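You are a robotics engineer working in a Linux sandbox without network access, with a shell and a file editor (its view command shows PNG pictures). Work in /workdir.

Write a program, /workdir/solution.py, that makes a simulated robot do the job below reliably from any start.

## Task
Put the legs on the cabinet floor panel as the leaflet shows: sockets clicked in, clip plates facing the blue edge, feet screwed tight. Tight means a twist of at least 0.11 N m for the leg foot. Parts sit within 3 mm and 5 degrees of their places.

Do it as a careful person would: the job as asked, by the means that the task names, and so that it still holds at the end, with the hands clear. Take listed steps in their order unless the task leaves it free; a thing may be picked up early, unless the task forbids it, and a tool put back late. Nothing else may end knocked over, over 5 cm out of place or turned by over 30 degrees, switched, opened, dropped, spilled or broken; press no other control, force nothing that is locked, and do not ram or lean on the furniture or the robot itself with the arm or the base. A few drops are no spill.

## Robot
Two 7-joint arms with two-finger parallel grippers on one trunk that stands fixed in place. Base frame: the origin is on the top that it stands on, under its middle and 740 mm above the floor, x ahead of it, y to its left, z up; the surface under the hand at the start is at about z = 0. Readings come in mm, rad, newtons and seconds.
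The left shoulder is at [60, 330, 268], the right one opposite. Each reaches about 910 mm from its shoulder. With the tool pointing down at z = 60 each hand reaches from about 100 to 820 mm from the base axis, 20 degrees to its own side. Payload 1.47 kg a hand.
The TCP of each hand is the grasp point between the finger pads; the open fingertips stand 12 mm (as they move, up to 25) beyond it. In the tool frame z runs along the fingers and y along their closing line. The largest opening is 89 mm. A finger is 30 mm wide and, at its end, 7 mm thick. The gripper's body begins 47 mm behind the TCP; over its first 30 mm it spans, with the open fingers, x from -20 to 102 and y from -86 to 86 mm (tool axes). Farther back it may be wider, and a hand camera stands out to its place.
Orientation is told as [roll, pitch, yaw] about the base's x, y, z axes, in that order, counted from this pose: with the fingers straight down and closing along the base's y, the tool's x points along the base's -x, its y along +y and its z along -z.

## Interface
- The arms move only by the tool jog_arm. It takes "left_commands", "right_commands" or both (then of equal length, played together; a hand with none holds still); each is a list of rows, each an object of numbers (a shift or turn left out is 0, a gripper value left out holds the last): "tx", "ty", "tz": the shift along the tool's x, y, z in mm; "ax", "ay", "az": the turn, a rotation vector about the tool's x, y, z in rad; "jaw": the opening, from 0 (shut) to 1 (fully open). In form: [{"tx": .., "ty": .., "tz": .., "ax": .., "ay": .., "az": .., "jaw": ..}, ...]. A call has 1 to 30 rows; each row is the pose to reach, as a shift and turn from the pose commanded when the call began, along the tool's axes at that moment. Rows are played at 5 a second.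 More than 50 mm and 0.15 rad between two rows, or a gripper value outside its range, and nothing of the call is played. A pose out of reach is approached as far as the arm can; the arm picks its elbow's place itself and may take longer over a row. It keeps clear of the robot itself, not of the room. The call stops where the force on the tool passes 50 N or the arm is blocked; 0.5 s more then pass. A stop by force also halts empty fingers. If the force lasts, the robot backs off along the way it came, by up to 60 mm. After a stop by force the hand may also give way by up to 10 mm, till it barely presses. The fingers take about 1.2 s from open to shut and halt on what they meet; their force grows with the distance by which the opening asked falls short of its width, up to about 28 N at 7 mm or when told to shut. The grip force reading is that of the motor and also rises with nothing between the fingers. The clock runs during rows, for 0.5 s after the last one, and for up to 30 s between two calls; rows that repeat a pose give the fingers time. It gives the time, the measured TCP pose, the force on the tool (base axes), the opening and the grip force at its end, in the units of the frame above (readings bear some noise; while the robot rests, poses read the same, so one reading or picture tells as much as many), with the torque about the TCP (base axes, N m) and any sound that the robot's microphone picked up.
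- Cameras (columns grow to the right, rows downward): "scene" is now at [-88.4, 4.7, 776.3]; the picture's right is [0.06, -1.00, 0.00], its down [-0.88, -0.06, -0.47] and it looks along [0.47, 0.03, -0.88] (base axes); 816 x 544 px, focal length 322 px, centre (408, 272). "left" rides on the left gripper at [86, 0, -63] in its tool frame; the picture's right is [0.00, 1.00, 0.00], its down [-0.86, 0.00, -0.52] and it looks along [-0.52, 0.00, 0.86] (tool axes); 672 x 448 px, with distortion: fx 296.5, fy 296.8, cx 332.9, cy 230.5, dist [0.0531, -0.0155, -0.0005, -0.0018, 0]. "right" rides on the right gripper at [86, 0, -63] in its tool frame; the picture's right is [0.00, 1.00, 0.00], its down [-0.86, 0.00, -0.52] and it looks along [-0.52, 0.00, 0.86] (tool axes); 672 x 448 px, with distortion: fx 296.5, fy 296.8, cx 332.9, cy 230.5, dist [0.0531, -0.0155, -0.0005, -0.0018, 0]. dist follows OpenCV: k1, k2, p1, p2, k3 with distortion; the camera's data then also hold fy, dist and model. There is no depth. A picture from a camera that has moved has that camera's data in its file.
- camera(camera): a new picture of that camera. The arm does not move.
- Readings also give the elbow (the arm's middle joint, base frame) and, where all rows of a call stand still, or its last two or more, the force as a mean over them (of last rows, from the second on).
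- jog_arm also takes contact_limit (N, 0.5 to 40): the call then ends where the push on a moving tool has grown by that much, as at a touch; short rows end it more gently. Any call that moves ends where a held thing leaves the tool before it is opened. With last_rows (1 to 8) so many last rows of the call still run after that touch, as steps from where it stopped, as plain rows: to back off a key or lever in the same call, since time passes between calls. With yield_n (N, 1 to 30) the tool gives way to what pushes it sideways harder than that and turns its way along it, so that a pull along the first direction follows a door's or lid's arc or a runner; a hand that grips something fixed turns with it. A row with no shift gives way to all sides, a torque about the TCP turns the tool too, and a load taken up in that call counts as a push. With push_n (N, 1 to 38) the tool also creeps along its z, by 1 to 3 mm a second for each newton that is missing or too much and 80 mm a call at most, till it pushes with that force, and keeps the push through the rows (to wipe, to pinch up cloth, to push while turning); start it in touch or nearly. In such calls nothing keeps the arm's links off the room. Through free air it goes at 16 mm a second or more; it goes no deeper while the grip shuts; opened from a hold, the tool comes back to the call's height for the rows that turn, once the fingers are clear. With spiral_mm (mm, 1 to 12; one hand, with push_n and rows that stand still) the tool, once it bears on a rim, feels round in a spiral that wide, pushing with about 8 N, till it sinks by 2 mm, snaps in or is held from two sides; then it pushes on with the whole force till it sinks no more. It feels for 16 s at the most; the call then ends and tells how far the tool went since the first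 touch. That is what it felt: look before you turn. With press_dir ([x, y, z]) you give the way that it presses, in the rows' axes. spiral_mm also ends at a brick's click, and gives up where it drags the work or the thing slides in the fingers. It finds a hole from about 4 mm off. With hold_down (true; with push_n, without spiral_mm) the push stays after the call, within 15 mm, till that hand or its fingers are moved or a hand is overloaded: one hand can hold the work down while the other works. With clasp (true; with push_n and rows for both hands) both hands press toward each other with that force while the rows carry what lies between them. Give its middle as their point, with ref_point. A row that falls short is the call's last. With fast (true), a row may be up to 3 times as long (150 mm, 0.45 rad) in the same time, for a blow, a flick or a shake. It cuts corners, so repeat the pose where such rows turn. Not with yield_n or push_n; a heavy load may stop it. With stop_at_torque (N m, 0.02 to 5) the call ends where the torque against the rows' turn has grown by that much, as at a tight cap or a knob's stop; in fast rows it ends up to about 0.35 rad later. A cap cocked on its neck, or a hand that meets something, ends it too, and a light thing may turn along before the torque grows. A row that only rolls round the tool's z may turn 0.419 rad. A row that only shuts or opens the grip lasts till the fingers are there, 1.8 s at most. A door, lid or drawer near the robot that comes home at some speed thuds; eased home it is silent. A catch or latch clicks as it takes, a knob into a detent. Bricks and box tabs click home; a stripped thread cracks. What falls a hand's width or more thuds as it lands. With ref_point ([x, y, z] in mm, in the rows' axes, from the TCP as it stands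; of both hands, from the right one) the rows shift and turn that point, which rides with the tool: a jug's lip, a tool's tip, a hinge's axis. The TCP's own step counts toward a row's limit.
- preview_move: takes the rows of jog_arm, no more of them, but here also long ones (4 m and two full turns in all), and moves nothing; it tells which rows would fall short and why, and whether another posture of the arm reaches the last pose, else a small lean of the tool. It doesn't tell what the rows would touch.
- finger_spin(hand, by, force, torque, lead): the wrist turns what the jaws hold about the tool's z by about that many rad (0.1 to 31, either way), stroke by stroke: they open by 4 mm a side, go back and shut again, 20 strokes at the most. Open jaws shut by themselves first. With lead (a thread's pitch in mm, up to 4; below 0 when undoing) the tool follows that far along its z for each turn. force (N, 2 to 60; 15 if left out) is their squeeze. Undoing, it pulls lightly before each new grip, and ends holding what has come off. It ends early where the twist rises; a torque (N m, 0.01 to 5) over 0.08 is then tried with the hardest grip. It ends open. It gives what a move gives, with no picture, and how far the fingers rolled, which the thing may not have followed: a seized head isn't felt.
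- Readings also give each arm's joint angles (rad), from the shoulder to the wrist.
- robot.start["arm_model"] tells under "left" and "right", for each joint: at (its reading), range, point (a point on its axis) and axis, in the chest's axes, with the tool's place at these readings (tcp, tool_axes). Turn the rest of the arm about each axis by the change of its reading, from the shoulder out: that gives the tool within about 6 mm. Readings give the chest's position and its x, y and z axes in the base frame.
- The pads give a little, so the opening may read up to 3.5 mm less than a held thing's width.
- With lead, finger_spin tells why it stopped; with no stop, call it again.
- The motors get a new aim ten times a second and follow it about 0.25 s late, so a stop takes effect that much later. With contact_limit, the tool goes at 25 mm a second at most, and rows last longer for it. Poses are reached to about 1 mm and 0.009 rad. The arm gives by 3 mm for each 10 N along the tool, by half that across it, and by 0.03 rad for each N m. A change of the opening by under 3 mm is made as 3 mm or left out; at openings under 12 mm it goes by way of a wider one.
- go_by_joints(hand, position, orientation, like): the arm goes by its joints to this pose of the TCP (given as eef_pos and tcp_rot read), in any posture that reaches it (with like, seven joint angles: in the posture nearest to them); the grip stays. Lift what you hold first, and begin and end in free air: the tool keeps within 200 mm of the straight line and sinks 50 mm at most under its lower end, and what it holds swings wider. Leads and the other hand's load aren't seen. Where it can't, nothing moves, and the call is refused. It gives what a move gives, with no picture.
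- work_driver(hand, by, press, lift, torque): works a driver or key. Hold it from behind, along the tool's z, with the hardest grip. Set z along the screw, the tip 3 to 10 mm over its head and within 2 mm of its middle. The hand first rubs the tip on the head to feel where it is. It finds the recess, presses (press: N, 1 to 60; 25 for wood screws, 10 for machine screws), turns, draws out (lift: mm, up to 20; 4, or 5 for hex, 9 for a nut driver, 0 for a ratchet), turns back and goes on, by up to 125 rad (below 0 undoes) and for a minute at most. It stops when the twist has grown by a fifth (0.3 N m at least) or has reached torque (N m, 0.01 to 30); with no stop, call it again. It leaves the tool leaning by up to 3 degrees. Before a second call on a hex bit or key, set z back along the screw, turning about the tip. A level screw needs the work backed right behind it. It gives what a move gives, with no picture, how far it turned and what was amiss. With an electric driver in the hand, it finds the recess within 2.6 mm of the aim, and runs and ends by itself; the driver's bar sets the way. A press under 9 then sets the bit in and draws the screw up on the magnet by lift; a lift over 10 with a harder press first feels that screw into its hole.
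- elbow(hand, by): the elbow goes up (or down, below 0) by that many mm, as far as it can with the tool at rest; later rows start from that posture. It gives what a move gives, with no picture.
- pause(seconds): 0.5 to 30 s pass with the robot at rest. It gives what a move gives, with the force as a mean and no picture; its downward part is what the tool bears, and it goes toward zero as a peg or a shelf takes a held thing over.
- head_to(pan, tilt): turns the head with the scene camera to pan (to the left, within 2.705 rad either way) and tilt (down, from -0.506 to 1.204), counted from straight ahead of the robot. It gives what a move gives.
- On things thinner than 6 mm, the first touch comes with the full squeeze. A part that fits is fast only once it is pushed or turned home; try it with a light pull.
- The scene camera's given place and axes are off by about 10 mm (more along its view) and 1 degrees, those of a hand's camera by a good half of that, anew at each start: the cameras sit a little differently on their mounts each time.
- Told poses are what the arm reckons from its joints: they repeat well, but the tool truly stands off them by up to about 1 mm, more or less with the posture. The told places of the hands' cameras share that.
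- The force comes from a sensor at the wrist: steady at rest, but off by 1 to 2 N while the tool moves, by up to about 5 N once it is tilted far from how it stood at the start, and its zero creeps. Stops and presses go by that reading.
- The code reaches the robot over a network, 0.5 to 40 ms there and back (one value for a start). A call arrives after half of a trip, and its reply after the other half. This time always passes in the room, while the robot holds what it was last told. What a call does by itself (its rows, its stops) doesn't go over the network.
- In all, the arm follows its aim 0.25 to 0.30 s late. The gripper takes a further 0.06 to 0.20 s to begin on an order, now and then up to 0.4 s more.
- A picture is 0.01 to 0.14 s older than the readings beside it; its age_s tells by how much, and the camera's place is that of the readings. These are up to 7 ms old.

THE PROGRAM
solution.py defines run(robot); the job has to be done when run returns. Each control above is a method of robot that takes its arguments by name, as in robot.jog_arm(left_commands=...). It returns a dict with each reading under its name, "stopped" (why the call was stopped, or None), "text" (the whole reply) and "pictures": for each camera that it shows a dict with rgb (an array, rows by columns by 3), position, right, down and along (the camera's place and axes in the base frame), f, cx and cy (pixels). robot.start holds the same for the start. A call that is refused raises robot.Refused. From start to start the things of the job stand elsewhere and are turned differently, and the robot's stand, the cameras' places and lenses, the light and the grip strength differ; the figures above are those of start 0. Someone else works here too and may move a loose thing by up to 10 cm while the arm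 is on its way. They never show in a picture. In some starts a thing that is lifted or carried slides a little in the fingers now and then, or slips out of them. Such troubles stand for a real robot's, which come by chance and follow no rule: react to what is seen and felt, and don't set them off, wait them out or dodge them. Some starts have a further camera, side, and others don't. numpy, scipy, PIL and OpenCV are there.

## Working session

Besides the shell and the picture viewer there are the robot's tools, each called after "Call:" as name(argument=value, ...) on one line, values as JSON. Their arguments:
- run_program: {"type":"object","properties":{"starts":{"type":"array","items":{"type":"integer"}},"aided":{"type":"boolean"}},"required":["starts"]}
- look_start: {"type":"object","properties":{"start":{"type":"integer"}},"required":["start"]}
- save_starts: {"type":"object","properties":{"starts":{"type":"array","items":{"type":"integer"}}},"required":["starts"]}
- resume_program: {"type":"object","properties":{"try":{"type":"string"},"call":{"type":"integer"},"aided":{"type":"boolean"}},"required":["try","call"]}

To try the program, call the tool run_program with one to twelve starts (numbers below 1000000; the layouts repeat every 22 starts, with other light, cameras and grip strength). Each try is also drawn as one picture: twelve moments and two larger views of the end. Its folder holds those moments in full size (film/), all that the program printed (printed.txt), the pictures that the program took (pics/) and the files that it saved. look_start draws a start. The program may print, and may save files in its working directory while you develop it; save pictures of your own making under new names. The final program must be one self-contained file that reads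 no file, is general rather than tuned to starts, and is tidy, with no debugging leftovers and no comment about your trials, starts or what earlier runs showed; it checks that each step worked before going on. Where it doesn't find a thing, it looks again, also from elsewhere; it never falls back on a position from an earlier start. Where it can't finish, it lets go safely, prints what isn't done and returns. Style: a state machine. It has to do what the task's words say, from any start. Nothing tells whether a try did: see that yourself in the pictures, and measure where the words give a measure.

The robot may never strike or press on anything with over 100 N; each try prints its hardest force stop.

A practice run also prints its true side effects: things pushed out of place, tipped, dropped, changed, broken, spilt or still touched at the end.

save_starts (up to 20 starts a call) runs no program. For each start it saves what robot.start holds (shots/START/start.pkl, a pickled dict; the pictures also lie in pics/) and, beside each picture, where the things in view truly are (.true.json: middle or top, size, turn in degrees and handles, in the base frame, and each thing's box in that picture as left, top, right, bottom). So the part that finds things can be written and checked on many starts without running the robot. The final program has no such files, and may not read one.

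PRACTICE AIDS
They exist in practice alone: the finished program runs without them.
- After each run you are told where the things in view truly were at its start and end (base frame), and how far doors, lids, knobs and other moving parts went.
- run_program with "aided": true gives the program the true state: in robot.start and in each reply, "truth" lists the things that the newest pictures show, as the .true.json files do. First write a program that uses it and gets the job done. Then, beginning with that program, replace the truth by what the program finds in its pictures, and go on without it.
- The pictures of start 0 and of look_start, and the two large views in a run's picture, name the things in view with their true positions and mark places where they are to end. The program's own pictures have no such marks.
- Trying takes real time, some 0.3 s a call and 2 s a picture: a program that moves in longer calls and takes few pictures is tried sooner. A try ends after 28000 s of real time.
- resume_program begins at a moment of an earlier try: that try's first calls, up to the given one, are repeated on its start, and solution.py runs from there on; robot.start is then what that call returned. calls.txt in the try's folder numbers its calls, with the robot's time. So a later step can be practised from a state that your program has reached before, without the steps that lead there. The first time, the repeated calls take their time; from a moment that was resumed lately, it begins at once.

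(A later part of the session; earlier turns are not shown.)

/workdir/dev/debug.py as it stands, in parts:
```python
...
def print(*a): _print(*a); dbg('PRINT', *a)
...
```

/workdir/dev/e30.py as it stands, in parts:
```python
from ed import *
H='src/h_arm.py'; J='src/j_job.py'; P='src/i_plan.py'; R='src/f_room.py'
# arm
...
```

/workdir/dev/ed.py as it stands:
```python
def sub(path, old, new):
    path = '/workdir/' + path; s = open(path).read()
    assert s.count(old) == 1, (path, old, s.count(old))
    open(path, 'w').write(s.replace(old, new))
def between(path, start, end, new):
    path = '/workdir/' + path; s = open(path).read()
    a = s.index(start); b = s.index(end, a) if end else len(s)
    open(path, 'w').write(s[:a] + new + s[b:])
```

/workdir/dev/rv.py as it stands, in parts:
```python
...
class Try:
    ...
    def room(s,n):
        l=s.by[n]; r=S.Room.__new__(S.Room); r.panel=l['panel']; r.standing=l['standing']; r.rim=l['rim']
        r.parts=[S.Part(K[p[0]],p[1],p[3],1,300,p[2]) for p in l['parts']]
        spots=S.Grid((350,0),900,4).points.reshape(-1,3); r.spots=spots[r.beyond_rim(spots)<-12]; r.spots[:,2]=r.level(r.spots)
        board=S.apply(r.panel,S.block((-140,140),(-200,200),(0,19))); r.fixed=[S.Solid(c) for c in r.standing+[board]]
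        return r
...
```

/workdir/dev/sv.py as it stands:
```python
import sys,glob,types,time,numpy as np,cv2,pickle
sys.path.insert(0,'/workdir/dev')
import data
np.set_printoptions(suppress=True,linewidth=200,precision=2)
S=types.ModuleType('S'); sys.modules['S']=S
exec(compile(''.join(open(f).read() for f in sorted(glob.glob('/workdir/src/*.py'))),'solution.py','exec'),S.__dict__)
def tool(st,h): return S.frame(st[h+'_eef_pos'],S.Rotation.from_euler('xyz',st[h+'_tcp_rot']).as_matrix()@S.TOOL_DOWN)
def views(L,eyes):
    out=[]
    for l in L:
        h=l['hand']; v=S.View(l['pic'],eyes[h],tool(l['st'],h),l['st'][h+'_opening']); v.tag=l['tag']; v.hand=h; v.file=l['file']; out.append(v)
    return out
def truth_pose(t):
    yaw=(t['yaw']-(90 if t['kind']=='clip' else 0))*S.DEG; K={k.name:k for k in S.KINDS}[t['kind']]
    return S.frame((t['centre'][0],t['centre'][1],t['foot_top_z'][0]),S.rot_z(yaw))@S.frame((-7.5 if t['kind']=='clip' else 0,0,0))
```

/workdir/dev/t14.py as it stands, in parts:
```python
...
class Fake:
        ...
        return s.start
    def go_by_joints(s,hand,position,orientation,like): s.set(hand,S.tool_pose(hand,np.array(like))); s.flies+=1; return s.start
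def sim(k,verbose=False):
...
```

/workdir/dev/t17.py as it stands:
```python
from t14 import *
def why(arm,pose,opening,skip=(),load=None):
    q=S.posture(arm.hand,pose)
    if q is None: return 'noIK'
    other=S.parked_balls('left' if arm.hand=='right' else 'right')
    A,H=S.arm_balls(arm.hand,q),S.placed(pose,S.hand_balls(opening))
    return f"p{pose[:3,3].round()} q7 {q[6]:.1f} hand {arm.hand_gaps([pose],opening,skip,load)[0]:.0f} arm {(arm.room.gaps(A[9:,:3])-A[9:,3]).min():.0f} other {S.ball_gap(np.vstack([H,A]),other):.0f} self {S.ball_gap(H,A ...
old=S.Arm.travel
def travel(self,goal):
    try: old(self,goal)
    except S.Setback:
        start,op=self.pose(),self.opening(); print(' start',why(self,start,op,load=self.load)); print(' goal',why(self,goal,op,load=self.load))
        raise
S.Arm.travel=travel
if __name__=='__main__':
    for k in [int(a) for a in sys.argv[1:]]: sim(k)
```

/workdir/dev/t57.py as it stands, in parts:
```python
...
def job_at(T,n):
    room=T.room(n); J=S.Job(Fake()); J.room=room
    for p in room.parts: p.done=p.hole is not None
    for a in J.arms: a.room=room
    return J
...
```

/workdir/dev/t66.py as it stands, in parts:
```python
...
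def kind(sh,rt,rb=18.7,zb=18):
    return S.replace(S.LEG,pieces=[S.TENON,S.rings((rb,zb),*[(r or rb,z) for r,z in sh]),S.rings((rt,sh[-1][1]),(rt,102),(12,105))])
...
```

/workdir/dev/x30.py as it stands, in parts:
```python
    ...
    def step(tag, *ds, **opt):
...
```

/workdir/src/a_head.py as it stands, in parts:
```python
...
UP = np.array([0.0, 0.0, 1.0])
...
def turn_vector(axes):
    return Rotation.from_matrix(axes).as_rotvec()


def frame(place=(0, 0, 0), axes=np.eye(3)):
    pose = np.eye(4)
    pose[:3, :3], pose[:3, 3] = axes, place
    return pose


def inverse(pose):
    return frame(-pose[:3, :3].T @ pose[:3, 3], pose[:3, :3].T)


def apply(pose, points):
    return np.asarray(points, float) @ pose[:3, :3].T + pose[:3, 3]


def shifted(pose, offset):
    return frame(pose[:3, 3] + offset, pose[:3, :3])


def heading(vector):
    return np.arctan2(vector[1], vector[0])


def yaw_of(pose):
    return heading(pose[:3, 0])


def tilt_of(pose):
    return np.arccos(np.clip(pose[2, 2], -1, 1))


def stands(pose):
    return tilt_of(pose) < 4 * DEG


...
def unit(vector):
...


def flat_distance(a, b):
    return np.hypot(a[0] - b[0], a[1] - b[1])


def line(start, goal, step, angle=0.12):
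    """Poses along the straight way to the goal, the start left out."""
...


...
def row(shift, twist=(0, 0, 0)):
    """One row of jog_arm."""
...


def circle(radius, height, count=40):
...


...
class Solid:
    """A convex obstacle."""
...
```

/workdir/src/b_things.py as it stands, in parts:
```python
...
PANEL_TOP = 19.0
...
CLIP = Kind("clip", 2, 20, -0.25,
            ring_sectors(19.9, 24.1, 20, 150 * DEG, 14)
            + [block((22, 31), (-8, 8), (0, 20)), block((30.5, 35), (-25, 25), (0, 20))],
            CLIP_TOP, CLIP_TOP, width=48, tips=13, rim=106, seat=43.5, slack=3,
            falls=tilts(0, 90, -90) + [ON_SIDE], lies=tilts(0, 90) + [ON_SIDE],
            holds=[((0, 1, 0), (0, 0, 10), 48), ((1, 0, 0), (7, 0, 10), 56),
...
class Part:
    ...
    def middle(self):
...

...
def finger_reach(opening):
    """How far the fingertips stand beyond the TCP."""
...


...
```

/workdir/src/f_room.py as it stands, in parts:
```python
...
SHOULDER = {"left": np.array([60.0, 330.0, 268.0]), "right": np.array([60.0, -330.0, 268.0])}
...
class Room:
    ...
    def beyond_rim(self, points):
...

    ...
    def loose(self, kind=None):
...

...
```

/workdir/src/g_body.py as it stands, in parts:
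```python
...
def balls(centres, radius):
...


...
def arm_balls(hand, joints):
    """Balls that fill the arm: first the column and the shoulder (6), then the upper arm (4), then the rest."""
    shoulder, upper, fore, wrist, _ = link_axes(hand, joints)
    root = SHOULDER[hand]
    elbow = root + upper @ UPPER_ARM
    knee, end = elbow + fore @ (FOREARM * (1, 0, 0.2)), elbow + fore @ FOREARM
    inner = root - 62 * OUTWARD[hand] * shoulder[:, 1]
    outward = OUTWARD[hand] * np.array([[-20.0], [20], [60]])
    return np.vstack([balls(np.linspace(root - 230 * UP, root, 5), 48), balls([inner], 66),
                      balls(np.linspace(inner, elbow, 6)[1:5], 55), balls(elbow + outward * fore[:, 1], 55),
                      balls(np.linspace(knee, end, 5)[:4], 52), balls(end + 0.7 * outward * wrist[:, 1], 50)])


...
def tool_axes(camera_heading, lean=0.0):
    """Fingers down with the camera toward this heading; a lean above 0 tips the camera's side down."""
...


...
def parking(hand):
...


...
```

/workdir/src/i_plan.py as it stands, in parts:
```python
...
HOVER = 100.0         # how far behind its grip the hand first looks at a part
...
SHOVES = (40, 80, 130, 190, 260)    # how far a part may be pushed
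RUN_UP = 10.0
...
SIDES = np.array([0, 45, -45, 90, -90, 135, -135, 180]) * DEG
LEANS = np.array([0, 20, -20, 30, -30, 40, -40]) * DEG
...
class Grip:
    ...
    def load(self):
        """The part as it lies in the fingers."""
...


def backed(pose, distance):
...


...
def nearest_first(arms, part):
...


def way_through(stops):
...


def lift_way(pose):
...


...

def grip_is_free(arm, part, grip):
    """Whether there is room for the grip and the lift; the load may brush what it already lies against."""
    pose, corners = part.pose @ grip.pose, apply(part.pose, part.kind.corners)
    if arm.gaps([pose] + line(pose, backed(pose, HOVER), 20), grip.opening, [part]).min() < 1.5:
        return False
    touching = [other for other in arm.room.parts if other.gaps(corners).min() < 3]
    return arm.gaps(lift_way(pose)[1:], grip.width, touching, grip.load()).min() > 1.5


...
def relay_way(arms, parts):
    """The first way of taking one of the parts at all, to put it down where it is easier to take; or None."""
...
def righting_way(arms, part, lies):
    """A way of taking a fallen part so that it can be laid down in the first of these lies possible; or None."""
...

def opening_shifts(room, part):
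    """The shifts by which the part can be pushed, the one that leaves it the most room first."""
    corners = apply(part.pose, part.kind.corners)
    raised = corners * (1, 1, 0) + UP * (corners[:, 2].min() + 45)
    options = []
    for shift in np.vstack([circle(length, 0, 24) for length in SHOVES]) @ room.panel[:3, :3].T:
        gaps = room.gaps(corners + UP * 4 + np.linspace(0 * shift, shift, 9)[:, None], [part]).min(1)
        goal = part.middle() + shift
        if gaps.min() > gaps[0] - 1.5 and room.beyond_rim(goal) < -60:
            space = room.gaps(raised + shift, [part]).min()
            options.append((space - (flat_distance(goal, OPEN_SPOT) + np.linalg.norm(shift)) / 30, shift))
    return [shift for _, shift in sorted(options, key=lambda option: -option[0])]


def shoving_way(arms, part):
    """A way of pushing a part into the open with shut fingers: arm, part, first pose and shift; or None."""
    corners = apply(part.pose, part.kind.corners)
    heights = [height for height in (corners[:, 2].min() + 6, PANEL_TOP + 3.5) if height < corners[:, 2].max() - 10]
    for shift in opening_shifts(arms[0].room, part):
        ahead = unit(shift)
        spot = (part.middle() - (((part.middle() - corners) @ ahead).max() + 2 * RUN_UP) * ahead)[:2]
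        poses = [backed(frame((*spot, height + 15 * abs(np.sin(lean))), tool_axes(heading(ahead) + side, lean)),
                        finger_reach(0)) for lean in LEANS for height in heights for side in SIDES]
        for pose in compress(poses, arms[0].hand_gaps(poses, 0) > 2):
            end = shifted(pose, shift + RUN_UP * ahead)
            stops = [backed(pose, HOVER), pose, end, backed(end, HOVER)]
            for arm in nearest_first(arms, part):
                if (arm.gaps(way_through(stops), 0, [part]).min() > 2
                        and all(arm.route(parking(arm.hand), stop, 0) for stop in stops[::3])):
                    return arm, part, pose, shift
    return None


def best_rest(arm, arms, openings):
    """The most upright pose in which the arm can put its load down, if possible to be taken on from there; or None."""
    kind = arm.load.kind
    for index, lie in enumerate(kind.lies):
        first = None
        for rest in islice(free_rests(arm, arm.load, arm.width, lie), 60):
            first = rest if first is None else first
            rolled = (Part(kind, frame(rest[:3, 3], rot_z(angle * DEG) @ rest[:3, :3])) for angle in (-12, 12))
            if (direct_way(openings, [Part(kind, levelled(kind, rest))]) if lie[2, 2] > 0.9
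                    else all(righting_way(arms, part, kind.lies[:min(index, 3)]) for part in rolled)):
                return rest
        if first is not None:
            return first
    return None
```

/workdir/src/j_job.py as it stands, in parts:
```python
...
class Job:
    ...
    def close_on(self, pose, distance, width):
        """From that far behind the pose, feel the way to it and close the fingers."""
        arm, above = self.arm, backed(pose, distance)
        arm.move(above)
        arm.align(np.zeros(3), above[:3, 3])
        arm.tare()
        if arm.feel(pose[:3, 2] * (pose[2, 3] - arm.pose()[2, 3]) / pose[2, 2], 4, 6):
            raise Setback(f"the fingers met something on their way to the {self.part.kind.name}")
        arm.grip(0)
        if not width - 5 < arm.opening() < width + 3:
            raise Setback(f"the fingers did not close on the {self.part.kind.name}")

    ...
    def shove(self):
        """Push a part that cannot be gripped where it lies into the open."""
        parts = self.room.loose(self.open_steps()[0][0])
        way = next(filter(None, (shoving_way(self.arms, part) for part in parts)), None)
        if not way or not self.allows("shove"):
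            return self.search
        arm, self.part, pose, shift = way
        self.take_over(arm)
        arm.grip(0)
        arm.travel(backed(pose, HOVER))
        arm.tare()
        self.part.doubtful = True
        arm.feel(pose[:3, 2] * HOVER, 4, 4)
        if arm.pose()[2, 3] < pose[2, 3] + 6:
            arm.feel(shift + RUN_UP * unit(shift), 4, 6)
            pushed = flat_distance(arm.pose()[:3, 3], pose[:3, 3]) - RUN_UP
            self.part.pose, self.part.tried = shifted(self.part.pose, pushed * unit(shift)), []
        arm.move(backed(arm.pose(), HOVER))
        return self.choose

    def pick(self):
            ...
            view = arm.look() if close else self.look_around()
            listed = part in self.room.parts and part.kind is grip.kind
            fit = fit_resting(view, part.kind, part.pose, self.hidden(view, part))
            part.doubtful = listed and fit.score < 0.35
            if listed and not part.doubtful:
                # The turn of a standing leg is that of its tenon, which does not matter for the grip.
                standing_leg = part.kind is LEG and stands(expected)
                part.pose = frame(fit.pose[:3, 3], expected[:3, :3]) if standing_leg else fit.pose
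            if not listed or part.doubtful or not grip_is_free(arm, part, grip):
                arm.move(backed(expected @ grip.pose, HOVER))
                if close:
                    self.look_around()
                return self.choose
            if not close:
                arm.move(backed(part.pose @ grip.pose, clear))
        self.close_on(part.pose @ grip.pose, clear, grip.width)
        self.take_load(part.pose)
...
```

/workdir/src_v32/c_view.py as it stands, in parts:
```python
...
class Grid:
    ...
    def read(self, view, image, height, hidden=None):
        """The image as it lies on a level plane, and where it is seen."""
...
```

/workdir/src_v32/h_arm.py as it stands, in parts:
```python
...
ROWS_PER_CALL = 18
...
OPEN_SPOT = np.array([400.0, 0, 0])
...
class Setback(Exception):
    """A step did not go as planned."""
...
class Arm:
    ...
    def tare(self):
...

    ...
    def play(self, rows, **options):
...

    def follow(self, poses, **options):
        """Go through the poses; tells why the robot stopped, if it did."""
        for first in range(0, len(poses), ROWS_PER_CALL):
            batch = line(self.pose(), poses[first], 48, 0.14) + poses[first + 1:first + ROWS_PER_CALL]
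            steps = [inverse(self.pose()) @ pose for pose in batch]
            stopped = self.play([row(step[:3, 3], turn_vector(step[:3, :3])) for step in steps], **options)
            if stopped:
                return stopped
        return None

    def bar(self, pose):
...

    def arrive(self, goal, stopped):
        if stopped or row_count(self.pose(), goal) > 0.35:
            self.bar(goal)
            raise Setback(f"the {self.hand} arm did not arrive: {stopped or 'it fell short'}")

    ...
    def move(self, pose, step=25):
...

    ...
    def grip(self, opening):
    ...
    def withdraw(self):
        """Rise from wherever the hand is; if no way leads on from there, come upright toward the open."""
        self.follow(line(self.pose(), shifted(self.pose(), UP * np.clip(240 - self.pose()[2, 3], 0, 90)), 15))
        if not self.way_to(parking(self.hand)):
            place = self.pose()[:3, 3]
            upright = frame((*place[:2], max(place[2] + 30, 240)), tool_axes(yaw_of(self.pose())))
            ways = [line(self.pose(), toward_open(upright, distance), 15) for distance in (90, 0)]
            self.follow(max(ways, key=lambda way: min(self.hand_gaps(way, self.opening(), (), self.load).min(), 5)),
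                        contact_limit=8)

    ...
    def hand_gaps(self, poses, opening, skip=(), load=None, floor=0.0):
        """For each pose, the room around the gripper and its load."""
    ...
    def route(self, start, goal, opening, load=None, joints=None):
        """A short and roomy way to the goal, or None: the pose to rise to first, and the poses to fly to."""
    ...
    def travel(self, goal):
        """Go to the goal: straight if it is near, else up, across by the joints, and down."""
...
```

```bash
cd /workdir/dev && python - <<'E'
from ed import *
sub('src/g_body.py','balls(np.linspace(root - 230 * UP, root, 5), 48), balls([inner], 66),','balls(np.linspace(root + (13, 0, -213), root, 5), 62), balls([inner], 66),')
sub('src/h_arm.py','''    def follow(self, poses, **options):
        """Go through the poses; tells why the robot stopped, if it did."""
        for first in range(0, len(poses), ROWS_PER_CALL):
            batch = line(self.pose(), poses[first], 48, 0.14) + poses[first + 1:first + ROWS_PER_CALL]
            steps = [inverse(self.pose()) @ pose for pose in batch]
            stopped = self.play([row(step[:3, 3], turn_vector(step[:3, :3])) for step in steps], **options)
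            if stopped:
                return stopped
        return None
''','''    def rows_to(self, poses):
        steps = [inverse(self.pose()) @ pose for pose in poses]
        return [row(step[:3, 3], turn_vector(step[:3, :3])) for step in steps]

    def reaches(self, poses):
        """Whether the robot itself finds that it can go through the poses."""
        reply = self.robot.preview_move(**{f"{self.hand}_commands": self.rows_to(poses)})
        return "fall short" not in reply["text"]

    def follow(self, poses, **options):
        """Go through the poses; tells why the robot stopped, if it did."""
        for first in range(0, len(poses), ROWS_PER_CALL):
            batch = line(self.pose(), poses[first], 48, 0.14) + poses[first + 1:first + ROWS_PER_CALL]
            stopped = self.play(self.rows_to(batch), **options)
            if stopped:
                return stopped
        return None
''')
sub('src/h_arm.py','''        """Rise from wherever the hand is; if no way leads on from there, come upright toward the open."""
        self.follow(line(self.pose(), shifted(self.pose(), UP * np.clip(240 - self.pose()[2, 3], 0, 90)), 15))
''','''        """Rise, or else back out; if no way leads on from there, come upright toward the open."""
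        rise = np.clip(240 - self.pose()[2, 3], 0, 90)
        up, out = (line(self.pose(), goal, 15) for goal in (shifted(self.pose(), UP * rise), backed(self.pose(), rise)))
        self.follow(up if self.reaches(up) else out)
''')
sub('src/j_job.py','''        arm, above = self.arm, backed(pose, distance)
        arm.move(above)
''','''        arm, above = self.arm, backed(pose, distance)
        if not arm.reaches([above, pose] + lift_way(pose)):
            arm.bar(pose)
            raise Setback(f"the {arm.hand} arm cannot take the {self.part.kind.name} in this way")
        arm.move(above)
''')
sub('src/j_job.py','''            raise Setback(f"the fingers met something on their way to the {self.part.kind.name}")
''','''            raise Setback(f"the fingers met something on their way to the {self.part.kind.name}")
        arm.arrive(pose, None)
''')
sub('src/i_plan.py','''def grip_is_free(arm, part, grip):''','''def grip_is_free(arm, part, grip, least=1.5):''')
sub('src/i_plan.py','''grip.opening, [part]).min() < 1.5:
        return False''','''grip.opening, [part]).min() < least:
        return False''')
sub('src/i_plan.py','''touching, grip.load()).min() > 1.5''','''touching, grip.load()).min() > least''')
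sub('src/j_job.py','not grip_is_free(arm, part, grip):','not grip_is_free(arm, part, grip, 0):')
between('src/i_plan.py','def opening_shifts','def best_rest','''def opening_shifts(room, part):
    """The shifts by which the part can be moved to where it has more room, the best first."""
    corners = apply(part.pose, part.kind.corners)
    raised = corners * (1, 1, 0) + UP * (corners[:, 2].min() + 60)

    def merit(shift):
        way = flat_distance(part.middle() + shift, OPEN_SPOT) + np.linalg.norm(shift)
        return room.gaps(raised + shift, [part]).min() - way / 30

    def is_free(shift):
        gaps = room.gaps(corners + UP * 4 + np.linspace(0 * shift, shift, 9)[:, None], [part]).min(1)
        return gaps.min() > gaps[0] - 1.5 and room.beyond_rim(part.middle() + shift) < -60

    shifts = np.vstack([circle(length, 0, 24) for length in SHOVES]) @ room.panel[:3, :3].T
    return sorted((shift for shift in shifts if merit(shift) > merit(0 * shift) - 3 and is_free(shift)),
                  key=merit, reverse=True)


def shoving_poses(arm, part, ahead):
    """Poses of the shut fingers just behind a part, or inside the ring of a standing clip."""
    corners = apply(part.pose, part.kind.corners)
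    low, high = corners[:, 2].min(), corners[:, 2].max()
    spot = (part.middle() - (((part.middle() - corners) @ ahead).max() + 2 * RUN_UP) * ahead)[:2]
    behind, inside = [], []
    for lean in LEANS:
        raised = 15 * abs(np.sin(lean))
        for axes in (tool_axes(heading(ahead) + side, lean) for side in SIDES):
            behind += [backed(frame((*spot, height + raised), axes), finger_reach(0))
                       for height in (low + 6, PANEL_TOP + 3.5) if height < high - 10]
            if part.kind is CLIP and stands(part.pose) and axes[:, 2] @ ahead < 0.1:
                through = frame(apply(part.pose, UP * 28), axes)
                inside.append(backed(through, finger_reach(0) - (16 - raised) / np.cos(lean)))
    return [pose for poses, skip in ((inside, [part]), (behind, [])) if poses
            for pose in compress(poses, arm.hand_gaps(poses, 0, skip) > 2)]


def shoving_way(arms, part):
    """A way of moving a part into the open with shut fingers: arm, part, first pose and shift; or None."""
    for shift in opening_shifts(arms[0].room, part):
        for pose in shoving_poses(arms[0], part, unit(shift)):
            end = shifted(pose, shift + RUN_UP * unit(shift))
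            stops = [backed(pose, HOVER), pose, end, backed(end, HOVER)]
            for arm in nearest_first(arms, part):
                if (arm.gaps(way_through(stops), 0, [part]).min() > 2
                        and all(arm.route(parking(arm.hand), stop, 0) for stop in stops[::3])):
                    return arm, part, pose, shift
    return None


''')
sub('dev/t14.py','    def go_by_joints(','''    def preview_move(s,**k): return {'text':'ok'}
    def go_by_joints(''')
E
cat > t82.py <<'E'
from t57 import *
import time
def show(J,p):
    t=time.time(); w=S.shoving_way(J.arms,p)
    print(p.kind.name,p.middle().round(),'shifts',[d[:2].round().tolist() for d in S.opening_shifts(J.room,p)[:4]],'%.1fs'%(time.time()-t))
    if w:
        arm,_,pose,shift=w; print('  ',arm.hand,pose[:3,3].round(),'tip',S.apply(pose,(0,0,S.finger_reach(0))).round(),'lean',round(180-S.tilt_of(pose)/S.DEG),'cam',round(S.yaw_of(pose)/S.DEG),shift.round())
        p.pose=S.shifted(p.pose,shift); r=S.relay_way(J.arms,[p]) if S.stands(p.pose) else S.righting_way(J.arms,p,p.kind.lies); print('   then',r and (r[0].hand,round(r[2].lean/S.DEG)))
        return r
for tag,n in [('033_start121',None),('033_start116',None),('033_start117',341),('029_start19',None),('029_start33',None),('032_start20',None)]:
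    T=Try(tag); J=job_at(T,n or T.log[-1]['n']); print(tag)
    for p in J.room.loose():
        if not S.stands(p.pose) or p.kind is S.CLIP and tag[:3]=='033':
            r=S.relay_way(J.arms,[p]); print(' now',r and (r[0].hand,round(r[2].lean/S.DEG),r[2].width))
            for k in range(3):
                if show(J,p): break
E
python t82.py
```

```text
033_start121
 now None
clip [135. 395.  10.] shifts [[57.0, 57.0], [40.0, 69.0], [92.0, 92.0], [65.0, 113.0]] 7.1s
clip [135. 395.  10.] shifts [[57.0, 57.0], [40.0, 69.0], [92.0, 92.0], [65.0, 113.0]] 7.8s
clip [135. 395.  10.] shifts [[57.0, 57.0], [40.0, 69.0], [92.0, 92.0], [65.0, 113.0]] 8.9s
033_start116
 now None
clip [122. 275.  10.] shifts [[21.0, -77.0], [0.0, -80.0], [77.0, 21.0], [-21.0, -77.0]] 16.3s
clip [122. 275.  10.] shifts [[21.0, -77.0], [0.0, -80.0], [77.0, 21.0], [-21.0, -77.0]] 16.0s
clip [122. 275.  10.] shifts [[21.0, -77.0], [0.0, -80.0], [77.0, 21.0], [-21.0, -77.0]] 17.0s
033_start117
 now ('right', 40, 48)
clip [  74. -236.   10.] shifts [[20.0, 35.0], [40.0, 69.0], [10.0, 39.0], [0.0, 40.0]] 1.1s
   right [  78. -230.   41.] tip [  72. -241.   19.] lean 30 cam 60 [20. 35.  0.]
   then ('right', 20)
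029_start19
 now None
socket [ 74. -34.  27.] shifts [[69.0, -40.0], [57.0, -57.0], [40.0, -69.0], [21.0, -77.0]] 1.9s
   right [ 58. -78.  34.] tip [ 51. -74.  12.] lean 20 cam -30 [ 65. 113.   0.]
   then ('left', 0)
029_start33
 now None
leg [ 94. 179.  19.] shifts [[-0.0, -40.0], [-10.0, -39.0], [-0.0, -80.0]] 1.1s
leg [ 94. 179.  19.] shifts [[-0.0, -40.0], [-10.0, -39.0], [-0.0, -80.0]] 1.1s
leg [ 94. 179.  19.] shifts [[-0.0, -40.0], [-10.0, -39.0], [-0.0, -80.0]] 1.4s
032_start20
 now None
leg [ 521. -103.   19.] shifts [[-0.0, -260.0], [-0.0, -40.0], [0.0, 40.0], [-0.0, -80.0]] 1.1s
   right [521. -30.  47.] tip [521. -30.  22.] lean 0 cam -90 [  -0. -260.    0.]
   then ('right', -40)
```

```bash
cd /workdir/dev && cat > t83.py <<'E'
from t57 import *
from t17 import why
import t82
E
sed -i 's/^for tag,n in/if __name__=="__main__":\n for tag,n in/' t82.py && python - <<'E'
s=open('/workdir/dev/t82.py').read().split('\n'); i=[k for k,l in enumerate(s) if l.startswith(' for tag,n')][0]
open('/workdir/dev/t82.py','w').write('\n'.join(s[:i+1]+[' '+l for l in s[i+1:]]))
E
cat >> t83.py <<'E'
for tag,n,xy in [('033_start116',301,(134,257)),('033_start121',None,(135,395))]:
    T=Try(tag); J=job_at(T,n or T.log[-1]['n']); p=min(J.room.loose(S.CLIP),key=lambda p:S.flat_distance(p.middle(),xy)); arm=J.arms[0]
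    r=S.relay_way(J.arms,[p]); print(tag,' now',r and (r[0].hand,round(r[2].lean/S.DEG),r[2].width))
    sh=S.opening_shifts(J.room,p)[0]; P=S.shoving_poses(arm,p,S.unit(sh)); print(sh,len(P))
    for pose in P[:40]:
        print(S.apply(pose,(0,0,25)).round(),round(180-S.tilt_of(pose)/S.DEG),why(arm,pose,0,[p]),'|',why(arm,S.backed(pose,100),0,[p]),'|R',why(J.arms[1],pose,0,[p])[-45:])
    t82.show(J,p)
T=Try('033_start121'); n=[l['n'] for l in T.log if l['state']=='pick'][-1]; J=job_at(T,n); p=J.room.loose(S.CLIP)[0]
r=S.relay_way(J.arms,[p]); print(' now',r and (r[0].hand,round(r[2].lean/S.DEG),r[2].width)); t82.show(J,p)
E
python t83.py | cut -c1-200 | grep -v "noIK | noIK |R noIK"
```

```text
Traceback (most recent call last):
  File "/workdir/dev/t83.py", line 5, in <module>
    T=Try(tag); J=job_at(T,n or T.log[-1]['n']); p=min(J.room.loose(S.CLIP),key=lambda p:S.flat_distance(p.middle(),xy)); arm=J.arms[0]
                  ~~~~~~^^^^^^^^^^^^^^^^^^^^^^^
  File "/workdir/dev/t57.py", line 5, in job_at
    room=T.room(n); J=S.Job(Fake()); J.room=room
  File "/workdir/dev/rv.py", line 16, in room
    l=s.by[n]; r=S.Room.__new__(S.Room); r.panel=l['panel']; r.standing=l['standing']; r.rim=l['rim']
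      ~~~~^^^
KeyError: 301
```

```bash
cd /workdir/dev && sed -i "s/'033_start116',301/'033_start116',302/" t83.py; python t83.py | cut -c1-200 | grep -v "noIK | noIK |R noIK"
```

```text
033_start116  now None
[  0.02 -80.     0.  ] 23
[134. 257.  11.] 0 noIK | noIK |R  36.] q7 2.9 hand 3 arm 35 other -64 self 348
[134. 257.  11.] 0 noIK | noIK |R  36.] q7 1.4 hand 4 arm 42 other -64 self 345
[134. 261.  16.] 20 noIK | p[134. 219. 134.] q7 -0.4 hand 55 arm 70 other 298 self 42 |R  40.] q7 2.9 hand 13 arm 40 other -3 self 304
[131. 260.  16.] 20 noIK | p[162. 230. 134.] q7 -0.0 hand 27 arm 78 other 362 self 50 |R  40.] q7 1.9 hand 13 arm 80 other 11 self 321
[130. 257.  16.] 20 noIK | p[173. 257. 134.] q7 0.4 hand 56 arm 71 other 417 self 42 |R   40.] q7 1.2 hand 13 arm 66 other 9 self 350
[134. 262.  19.] 30 p[134. 250.  41.] q7 -0.3 hand 13 arm 29 other 300 self 19 | p[134. 200. 127.] q7 -0.2 hand 63 arm 97 other 255 self 60 |R  41.] q7 2.9 hand 13 arm 50 other 19 self 278
[131. 261.  19.] 30 p[140. 252.  41.] q7 -0.0 hand 5 arm 37 other 353 self 21 | p[175. 217. 127.] q7 -0.0 hand -8 arm 108 other 335 self 69 |R   41.] q7 1.7 hand 5 arm 58 other 21 self 309
[138. 261.  19.] 30 noIK | p[ 94. 217. 127.] q7 -0.5 hand 34 arm 52 other 303 self 22 |R 41.] q7 -2.1 hand 3 arm 19 other -12 self 307
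[129. 257.  19.] 30 p[142. 257.  41.] q7 0.3 hand 13 arm 30 other 422 self 19 | p[192. 257. 127.] q7 0.2 hand 74 arm 103 other 418 self 58 |R  41.] q7 1.1 hand 13 arm 79 other 19 self 353
[129. 257.  19.] 30 p[142. 257.  41.] q7 -2.9 hand 7 arm 30 other 422 self -10 | p[192. 257. 127.] q7 -2.9 hand 40 arm 103 other 419 self 22 |R 41.] q7 -2.1 hand 7 arm 79 other -10 self 353
[138. 261.  19.] 30 noIK | p[ 94. 217. 127.] q7 2.6 hand 29 arm 52 other 303 self 17 |R  41.] q7 1.0 hand 3 arm 19 other -12 self 307
[134. 262.  19.] 30 p[134. 250.  41.] q7 2.9 hand 8 arm 29 other 300 self -12 | p[134. 200. 127.] q7 2.9 hand 40 arm 97 other 255 self 27 |R 41.] q7 -0.2 hand 8 arm 53 other -12 self 277
[134. 263.  21.] 40 p[134. 247.  40.] q7 -0.1 hand 13 arm 67 other 266 self 21 | p[134. 183. 117.] q7 -0.2 hand 43 arm 61 other 200 self 74 |R  40.] q7 2.9 hand 13 arm 32 other 21 self 250
[139. 261.  21.] 40 p[127. 250.  40.] q7 -0.3 hand 8 arm 22 other 316 self -3 | p[ 82. 204. 117.] q7 -0.3 hand 23 arm 23 other 275 self 43 |R 40.] q7 -2.1 hand 8 arm -39 other -3 self 296
[129. 257.  21.] 40 p[145. 257.  40.] q7 0.1 hand 11 arm 69 other 418 self 20 | p[209. 257. 117.] q7 0.2 hand 67 arm 139 other 416 self 70 |R  40.] q7 1.0 hand 11 arm 62 other 20 self 357
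[129. 257.  21.] 40 p[145. 257.  40.] q7 -2.9 hand 13 arm 71 other 437 self 3 | p[209. 257. 117.] q7 -2.9 hand 67 arm 141 other 428 self 57 |R  40.] q7 -2.2 hand 13 arm 62 other 3 self 357
[139. 261.  21.] 40 p[127. 250.  40.] q7 2.9 hand 8 arm 22 other 316 self -3 | p[ 82. 204. 117.] q7 2.8 hand 23 arm 23 other 275 self 28 |R  40.] q7 1.0 hand 8 arm -39 other -3 self 296
[134. 263.  21.] 40 p[134. 247.  40.] q7 2.9 hand 13 arm 70 other 266 self 2 | p[134. 183. 117.] q7 2.9 hand 71 arm 55 other 200 self 57 |R  40.] q7 -0.1 hand 13 arm 35 other 2 self 251
[134. 301.  13.] 30 p[147. 301.  35.] q7 0.1 hand 5 arm 29 other 415 self -0 | p[197. 301. 121.] q7 0.1 hand 67 arm 100 other 414 self 44 |R   35.] q7 1.1 hand 5 arm 80 other -0 self 366
[134. 301.  13.] 30 noIK | p[178. 345. 121.] q7 0.3 hand 50 arm 68 other 385 self 26 |R noIK
[134. 301.  15.] 40 p[150. 301.  34.] q7 0.1 hand 7 arm 72 other 415 self 1 | p[214. 301. 111.] q7 0.1 hand 83 arm 141 other 414 self 59 |R .  34.] q7 1.1 hand 7 arm 77 other 1 self 370
[134. 301.  15.] 40 p[145. 312.  34.] q7 0.2 hand 7 arm 36 other 416 self -7 | p[191. 358. 111.] q7 0.2 hand 62 arm 76 other 418 self 39 |R noIK
clip [134. 257.  10.] shifts [[0.0, -80.0], [-21.0, -77.0], [0.0, -130.0], [-40.0, -69.0]] 1.2s
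   left [134. 250.  41.] tip [134. 262.  19.] lean 30 cam -90 [  0. -80.   0.]
   then ('left', -20)
033_start121  now None
[56.61 56.52  0.  ] 10
[132. 392.  16.] 20 noIK | p[163. 422. 134.] q7 0.0 hand 58 arm 74 other 318 self 45 |R noIK
[135. 390.  16.] 20 noIK | p[135. 433. 134.] q7 0.4 hand 49 arm 60 other 268 self 36 |R noIK
[132. 391.  19.] 30 p[141. 400.  41.] q7 0.0 hand 12 arm 32 other 407 self 16 | p[176. 435. 127.] q7 0.0 hand 76 arm 105 other 385 self 64 |R noIK
[135. 389.  19.] 30 p[135. 402.  41.] q7 0.3 hand 11 arm 22 other 378 self 14 | p[135. 452. 127.] q7 0.3 hand 65 arm 96 other 349 self 54 |R noIK
[135. 389.  19.] 30 p[135. 402.  41.] q7 -2.9 hand 6 arm 22 other 378 self -15 | p[135. 452. 127.] q7 -2.9 hand 34 arm 96 other 349 self 13 |R noIK
[131. 390.  21.] 40 p[143. 402.  40.] q7 0.0 hand 13 arm 71 other 429 self 16 | p[188. 447. 117.] q7 0.0 hand 85 arm 142 other 429 self 79 |R noIK
[135. 389.  21.] 40 p[135. 405.  40.] q7 0.2 hand 13 arm 60 other 450 self 15 | p[135. 469. 117.] q7 0.2 hand 61 arm 131 other 438 self 67 |R noIK
[130. 395.  21.] 40 p[146. 395.  40.] q7 2.9 hand 3 arm 72 other 416 self -3 | p[210. 394. 117.] q7 2.9 hand 46 arm 85 other 409 self 54 |R noIK
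[135. 389.  21.] 40 p[135. 405.  40.] q7 -2.9 hand 13 arm 62 other 431 self -2 | p[135. 469. 117.] q7 -2.9 hand 61 arm 133 other 439 self 51 |R noIK
clip [135. 395.  10.] shifts [[57.0, 57.0], [40.0, 69.0], [92.0, 92.0], [65.0, 113.0]] 9.3s
 now ('left', 40, 48)
clip [159. 394.  10.] shifts [[40.0, 69.0], [21.0, 77.0], [184.0, 49.0], [92.0, 92.0]] 1.0s
   left [161. 398.  40.] tip [157. 391.  17.] lean 20 cam 60 [40. 69.  0.]
   then ('left', 20)
```

```bash
cd /workdir/dev && python - <<'E'
from ed import *
sub('src/i_plan.py','(arm.gaps(way_through(stops), 0, [part]).min() > 2','(arm.gaps(way_through(stops), 0, [part]).min() > 1')
sub('src/j_job.py','''        arm, above = self.arm, backed(pose, distance)
        if not arm.reaches([above, pose] + lift_way(pose)):
            arm.bar(pose)
            raise Setback(f"the {arm.hand} arm cannot take the {self.part.kind.name} in this way")
        arm.move(above)
''','''        arm, above = self.arm, backed(pose, distance)
        arm.make_sure([pose] + lift_way(pose))
        arm.move(above)
''')
sub('src/j_job.py','''        arm.travel(backed(pose, HOVER))
        arm.tare()
        self.part.doubtful = True
''','''        arm.travel(backed(pose, HOVER))
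        arm.make_sure([pose, shifted(pose, shift)])
        arm.tare()
        self.part.doubtful = True
''')
sub('src/h_arm.py','''    def arrive(self, goal, stopped):''','''    def make_sure(self, poses):
        """Give up the first of these poses unless the robot can go through them all."""
        if not self.reaches(poses):
            self.bar(poses[0])
            raise Setback(f"the {self.hand} arm would fall short")

    def arrive(self, goal, stopped):''')
E
cat > t84.py <<'E'
from t14 import *
rows=[]
for k,(P,lf,tb,T) in enumerate(W):
    ps=[(t['kind'],np.array(t['centre'][:2])) for t in T if t['kind']!='leaflet']
    print(k,P[:2,3].round(),round(S.yaw_of(P)/S.DEG),len(ps),end=' | ')
    for kind,c in ps:
        loc=S.apply(S.inverse(P),np.r_[c,0])[:2]; e=np.abs(loc)-S.PANEL_HALF
        rows.append((kind,*c,*loc,np.linalg.norm(np.maximum(e,0)),min(S.flat_distance(c,s) for s in S.SHOULDER.values()),np.linalg.norm(c),min(np.linalg.norm(c-d) for _,d in ps if d is not c),S.Solid(S.apply(lf,S.LEAFLET)).gaps(np.r_[c,1][None])[0]))
print()
for kind in K:
    A=np.array([r[1:] for r in rows if r[0]==kind])
    for i,n in enumerate('x y lx ly edge base mast near leaf'.split()): print(kind,n,np.percentile(np.abs(A[:,i]) if n in('y','ly') else A[:,i],[0,3,10,25,50,75,90,100]).round())
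E
python t84.py
```

```text
0 [360.  70.] 0 14 | 1 [359. -30.] 0 14 | 2 [310.  20.] 0 14 | 3 [360.  71.] 0 14 | 4 [360. -30.] 0 14 | 5 [310. 119.] 0 14 | 6 [360. -31.] 0 14 | 7 [360.  70.] 0 14 | 8 [360.  70.] 0 14 | 9 [311.  20.] 0 14 | 10 [361.  70.] 0 14 | 11 [260. 169.] 0 14 | 12 [310.  20.] 0 14 | 13 [ 346. -120.] 45 14 | 14 [311. 120.] 0 14 | 15 [360. -30.] 0 14 | 16 [309. 121.] 0 14 | 17 [360.  70.] 0 14 | 18 [260. 119.] 0 14 | 19 [360.  70.] 0 14 | 20 [360. -30.] 0 14 | 21 [360.  70.] 0 14 | 
socket x [-15.  70. 114. 202. 334. 435. 520. 635.]
socket y [  8.  57. 156. 219. 330. 448. 512. 626.]
socket lx [-275. -253. -209. -113.  -12.   80.  171.  280.]
socket ly [ 19.  76. 225. 263. 321. 424. 490. 530.]
socket edge [ 30.  41.  52.  84. 143. 224. 293. 330.]
socket base [107. 124. 159. 227. 325. 397. 488. 582.]
socket mast [ 94. 125. 226. 399. 505. 609. 664. 753.]
socket near [ 86.  88.  92. 100. 127. 153. 195. 244.]
socket leaf [ 62.  69.  90. 163. 251. 324. 403. 455.]
leg x [ 29.  60. 177. 302. 385. 483. 583. 739.]
leg y [106. 122. 177. 237. 320. 407. 482. 615.]
leg lx [-296. -235. -114.  -35.   62.  158.  216.  305.]
leg ly [171. 218. 220. 266. 329. 389. 438. 531.]
leg edge [ 18.  19.  24.  81. 150. 203. 246. 331.]
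leg base [108. 131. 157. 270. 359. 445. 540. 715.]
leg mast [116. 213. 296. 416. 529. 641. 708. 777.]
leg near [ 70.  72.  83.  92. 106. 130. 151. 181.]
leg leaf [ 52.  60.  83. 122. 192. 257. 348. 456.]
clip x [ 33.  58.  74. 128. 222. 355. 469. 637.]
clip y [ 52.  79. 127. 214. 285. 400. 456. 523.]
clip lx [-296. -280. -237. -196. -102.   -2.   98.  277.]
clip ly [ 72.  79. 147. 255. 303. 362. 425. 496.]
clip edge [ 29.  34.  54.  86. 137. 176. 225. 296.]
clip base [101. 108. 124. 148. 210. 305. 418. 584.]
clip mast [105. 141. 163. 241. 410. 526. 615. 762.]
clip near [ 72.  79.  96. 106. 124. 144. 197. 274.]
clip leaf [ 52.  97. 143. 216. 312. 369. 399. 462.]
foot x [-40.  37.  99. 183. 268. 413. 549. 663.]
foot y [ 34.  87. 180. 228. 342. 417. 474. 577.]
foot lx [-300. -270. -208. -158.  -90.   65.  187.  304.]
foot ly [ 37.  53. 181. 262. 331. 434. 465. 512.]
foot edge [ 22.  30.  43.  81. 155. 241. 267. 312.]
foot base [ 98. 113. 133. 165. 253. 370. 492. 613.]
foot mast [102. 153. 226. 369. 475. 578. 635. 810.]
foot near [ 76.  85.  94. 109. 126. 162. 206. 258.]
foot leaf [ 66.  81. 112. 225. 297. 350. 396. 454.]
```

```bash
cd /workdir && ./build.sh && wc -l src/*.py solution.py && awk 'length>120' src/*.py | head && cat dev/t14.py dev/t17.py && cat build.sh
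```

```text
2273 solution.py
   153 src/a_head.py
   132 src/b_things.py
   129 src/c_view.py
   127 src/d_panel.py
   194 src/e_find.py
   149 src/f_room.py
   117 src/g_body.py
   306 src/h_arm.py
   348 src/i_plan.py
   552 src/j_job.py
  2273 solution.py
  4480 total
from sv import *
C=pickle.load(open('cal.pkl','rb')); R=data.survey_runs(); K={k.name:k for k in S.KINDS}
try: W=pickle.load(open('world.pkl','rb'))
except Exception:
    W=[]
    for d in R:
        L,T=data.load(d,['top0','top35','top-35','park']); eyes={h:S.Eye(*C[d]['eyes'][h]) for h in S.HANDS}; V=views(L,eyes); P=C[d]['panel']
        W.append((P,S.find_leaflet(V,P),S.find_table(V,P),T))
    pickle.dump(W,open('world.pkl','wb'))
class Fake:
    class Refused(Exception): pass
    def __init__(s):
        s.start={'stopped':None}; s.p={}; s.rows=0; s.flies=0
        for h in S.HANDS: s.start[h+'_contact_force']=s.start[h+'_ft_torque']=[0,0,0]
        for h in S.HANDS: s.set(h,S.parking(h)); s.start[h+'_opening']=89.
    def set(s,h,p):
        s.p[h]=p; q=S.posture(h,p); q=s.start[h+'_joint angles'] if q is None else q
        s.start.update({h+'_eef_pos':p[:3,3],h+'_tcp_rot':S.Rotation.from_matrix(p[:3,:3]@S.TOOL_DOWN).as_euler('xyz'),h+'_joint angles':q})
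    def jog_arm(s,**k):
        h=[h for h in S.HANDS if h+'_commands' in k][0]; p0=s.p[h]; last=np.zeros(6); assert len(k[h+'_commands'])<=30
        for r in k[h+'_commands']:
            v=np.array([r.get(n,0) for n in('tx','ty','tz','ax','ay','az')]); assert np.linalg.norm((v-last)[:3])<=50 and np.linalg.norm((v-last)[3:])<=.15,(v,last); last=v
            s.set(h,p0@S.frame(v[:3],S.turn(v[3:]))); s.rows+=1
            if 'jaw' in r: s.start[h+'_opening']=r['jaw']*89
        return s.start
    def preview_move(s,**k): return {'text':'ok'}
    def go_by_joints(s,hand,position,orientation,like): s.set(hand,S.tool_pose(hand,np.array(like))); s.flies+=1; return s.start
def sim(k,verbose=False):
    P,lf,tb,T=W[k]; room=S.Room(P,lf,tb); room.parts=[S.Part(K[t['kind']],truth_pose(t)) for t in T if t['kind']!='leaflet']
    rb=Fake(); J=S.Job(rb); J.room=room
    for a in J.arms: a.room=room
    out=[]; t0=time.time()
    for it in range(30):
        st=J.choose()
        if st.__name__!='pick': out.append(st.__name__); break
        arm,part,g=J.arm,J.part,J.grip; tag=f"{arm.hand[0]}{part.kind.name[0].upper()}"
        try:
            arm.grip(g.opening); pose=part.pose@g.pose; arm.travel(S.backed(pose,S.HOVER)); arm.move(pose); arm.grip(g.width); room.parts.remove(part); arm.load=S.Part(part.kind,S.inverse(g.pose)); arm.width=g.width; arm.go(S.lift_way(pose))
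            if J.hole is None:
                rest=S.best_rest(arm,J.arms,J.openings); arm.travel(S.lift_way(rest@g.pose)[-1]); arm.load=None; room.parts.append(S.Part(part.kind,rest)); tag+=f"~{g.lean/S.DEG:.0f}w{g.width:.0f}"
            else:
                a=S.best_turn(arm,arm.load,J.hole); seat=S.seat_pose(room,part.kind,J.hole)@S.frame(axes=S.rot_z(a)); arm.travel(S.shifted(seat,S.UP*(part.kind.rim-part.kind.seat+S.HOVER_AT_PLACE))@g.pose)
                home=seat@g.pose; arm.load=None; room.parts.append(S.Part(part.kind,seat,hole=J.hole,done=True)); arm.move(home); arm.grip(g.width+10); arm.move(S.shifted(home,S.UP*90))
                if part.kind is S.CLIP: tag+='['+''.join(a_.hand[0] if S.turning_grip(a_,seat@S.frame(axes=S.rot_z(t*S.DEG)),seat) is not None else '-' for t in (-15,15) for a_ in J.arms)+']'
                if part.kind is S.FOOT:
                    ax=seat[:3,3]; f,l=S.stroke_range(arm,lambda an,r: S.frame(ax+S.UP*r,S.rot_z(an))@S.frame(-ax)@home,65,J.hole); tag+=f'<{(f-l)/S.DEG:.0f}>'
                tag+=str(J.hole)+(f'/{g.lean/S.DEG:.0f}' if g.lean else '')
            if g.room<12: tag+=f"({g.room-(g.opening-g.width)/2:.0f}/{g.opening-g.width:.0f})"
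        except S.Setback as e: out.append(tag+str(part.pose[:2,3].round())+str(e)); break
        out.append(tag)
    print(k,' '.join(out),f'rows {rb.rows} fl {rb.flies} {time.time()-t0:.0f}s',[(p.kind.name,p.pose[:2,3].round().tolist()) for p in room.loose() if p.kind is J.open_steps()[0][0]] if J.open_steps() else '',flush=True)
    return J
if __name__=='__main__':
    for k in [int(a) for a in sys.argv[1:]] or range(22): sim(k)
from t14 import *
def why(arm,pose,opening,skip=(),load=None):
    q=S.posture(arm.hand,pose)
    if q is None: return 'noIK'
    other=S.parked_balls('left' if arm.hand=='right' else 'right')
    A,H=S.arm_balls(arm.hand,q),S.placed(pose,S.hand_balls(opening))
    return f"p{pose[:3,3].round()} q7 {q[6]:.1f} hand {arm.hand_gaps([pose],opening,skip,load)[0]:.0f} arm {(arm.room.gaps(A[9:,:3])-A[9:,3]).min():.0f} other {S.ball_gap(np.vstack([H,A]),other):.0f} self {S.ball_gap(H,A[:10]):.0f}"
old=S.Arm.travel
def travel(self,goal):
    try: old(self,goal)
    except S.Setback:
        start,op=self.pose(),self.opening(); print(' start',why(self,start,op,load=self.load)); print(' goal',why(self,goal,op,load=self.load))
        raise
S.Arm.travel=travel
if __name__=='__main__':
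    for k in [int(a) for a in sys.argv[1:]]: sim(k)
#!/bin/sh
cd /workdir; cat src/*.py > solution.py; [ "$1" = final ] || cat dev/debug.py >> solution.py; python3 -m py_compile solution.py && wc -l solution.py
```

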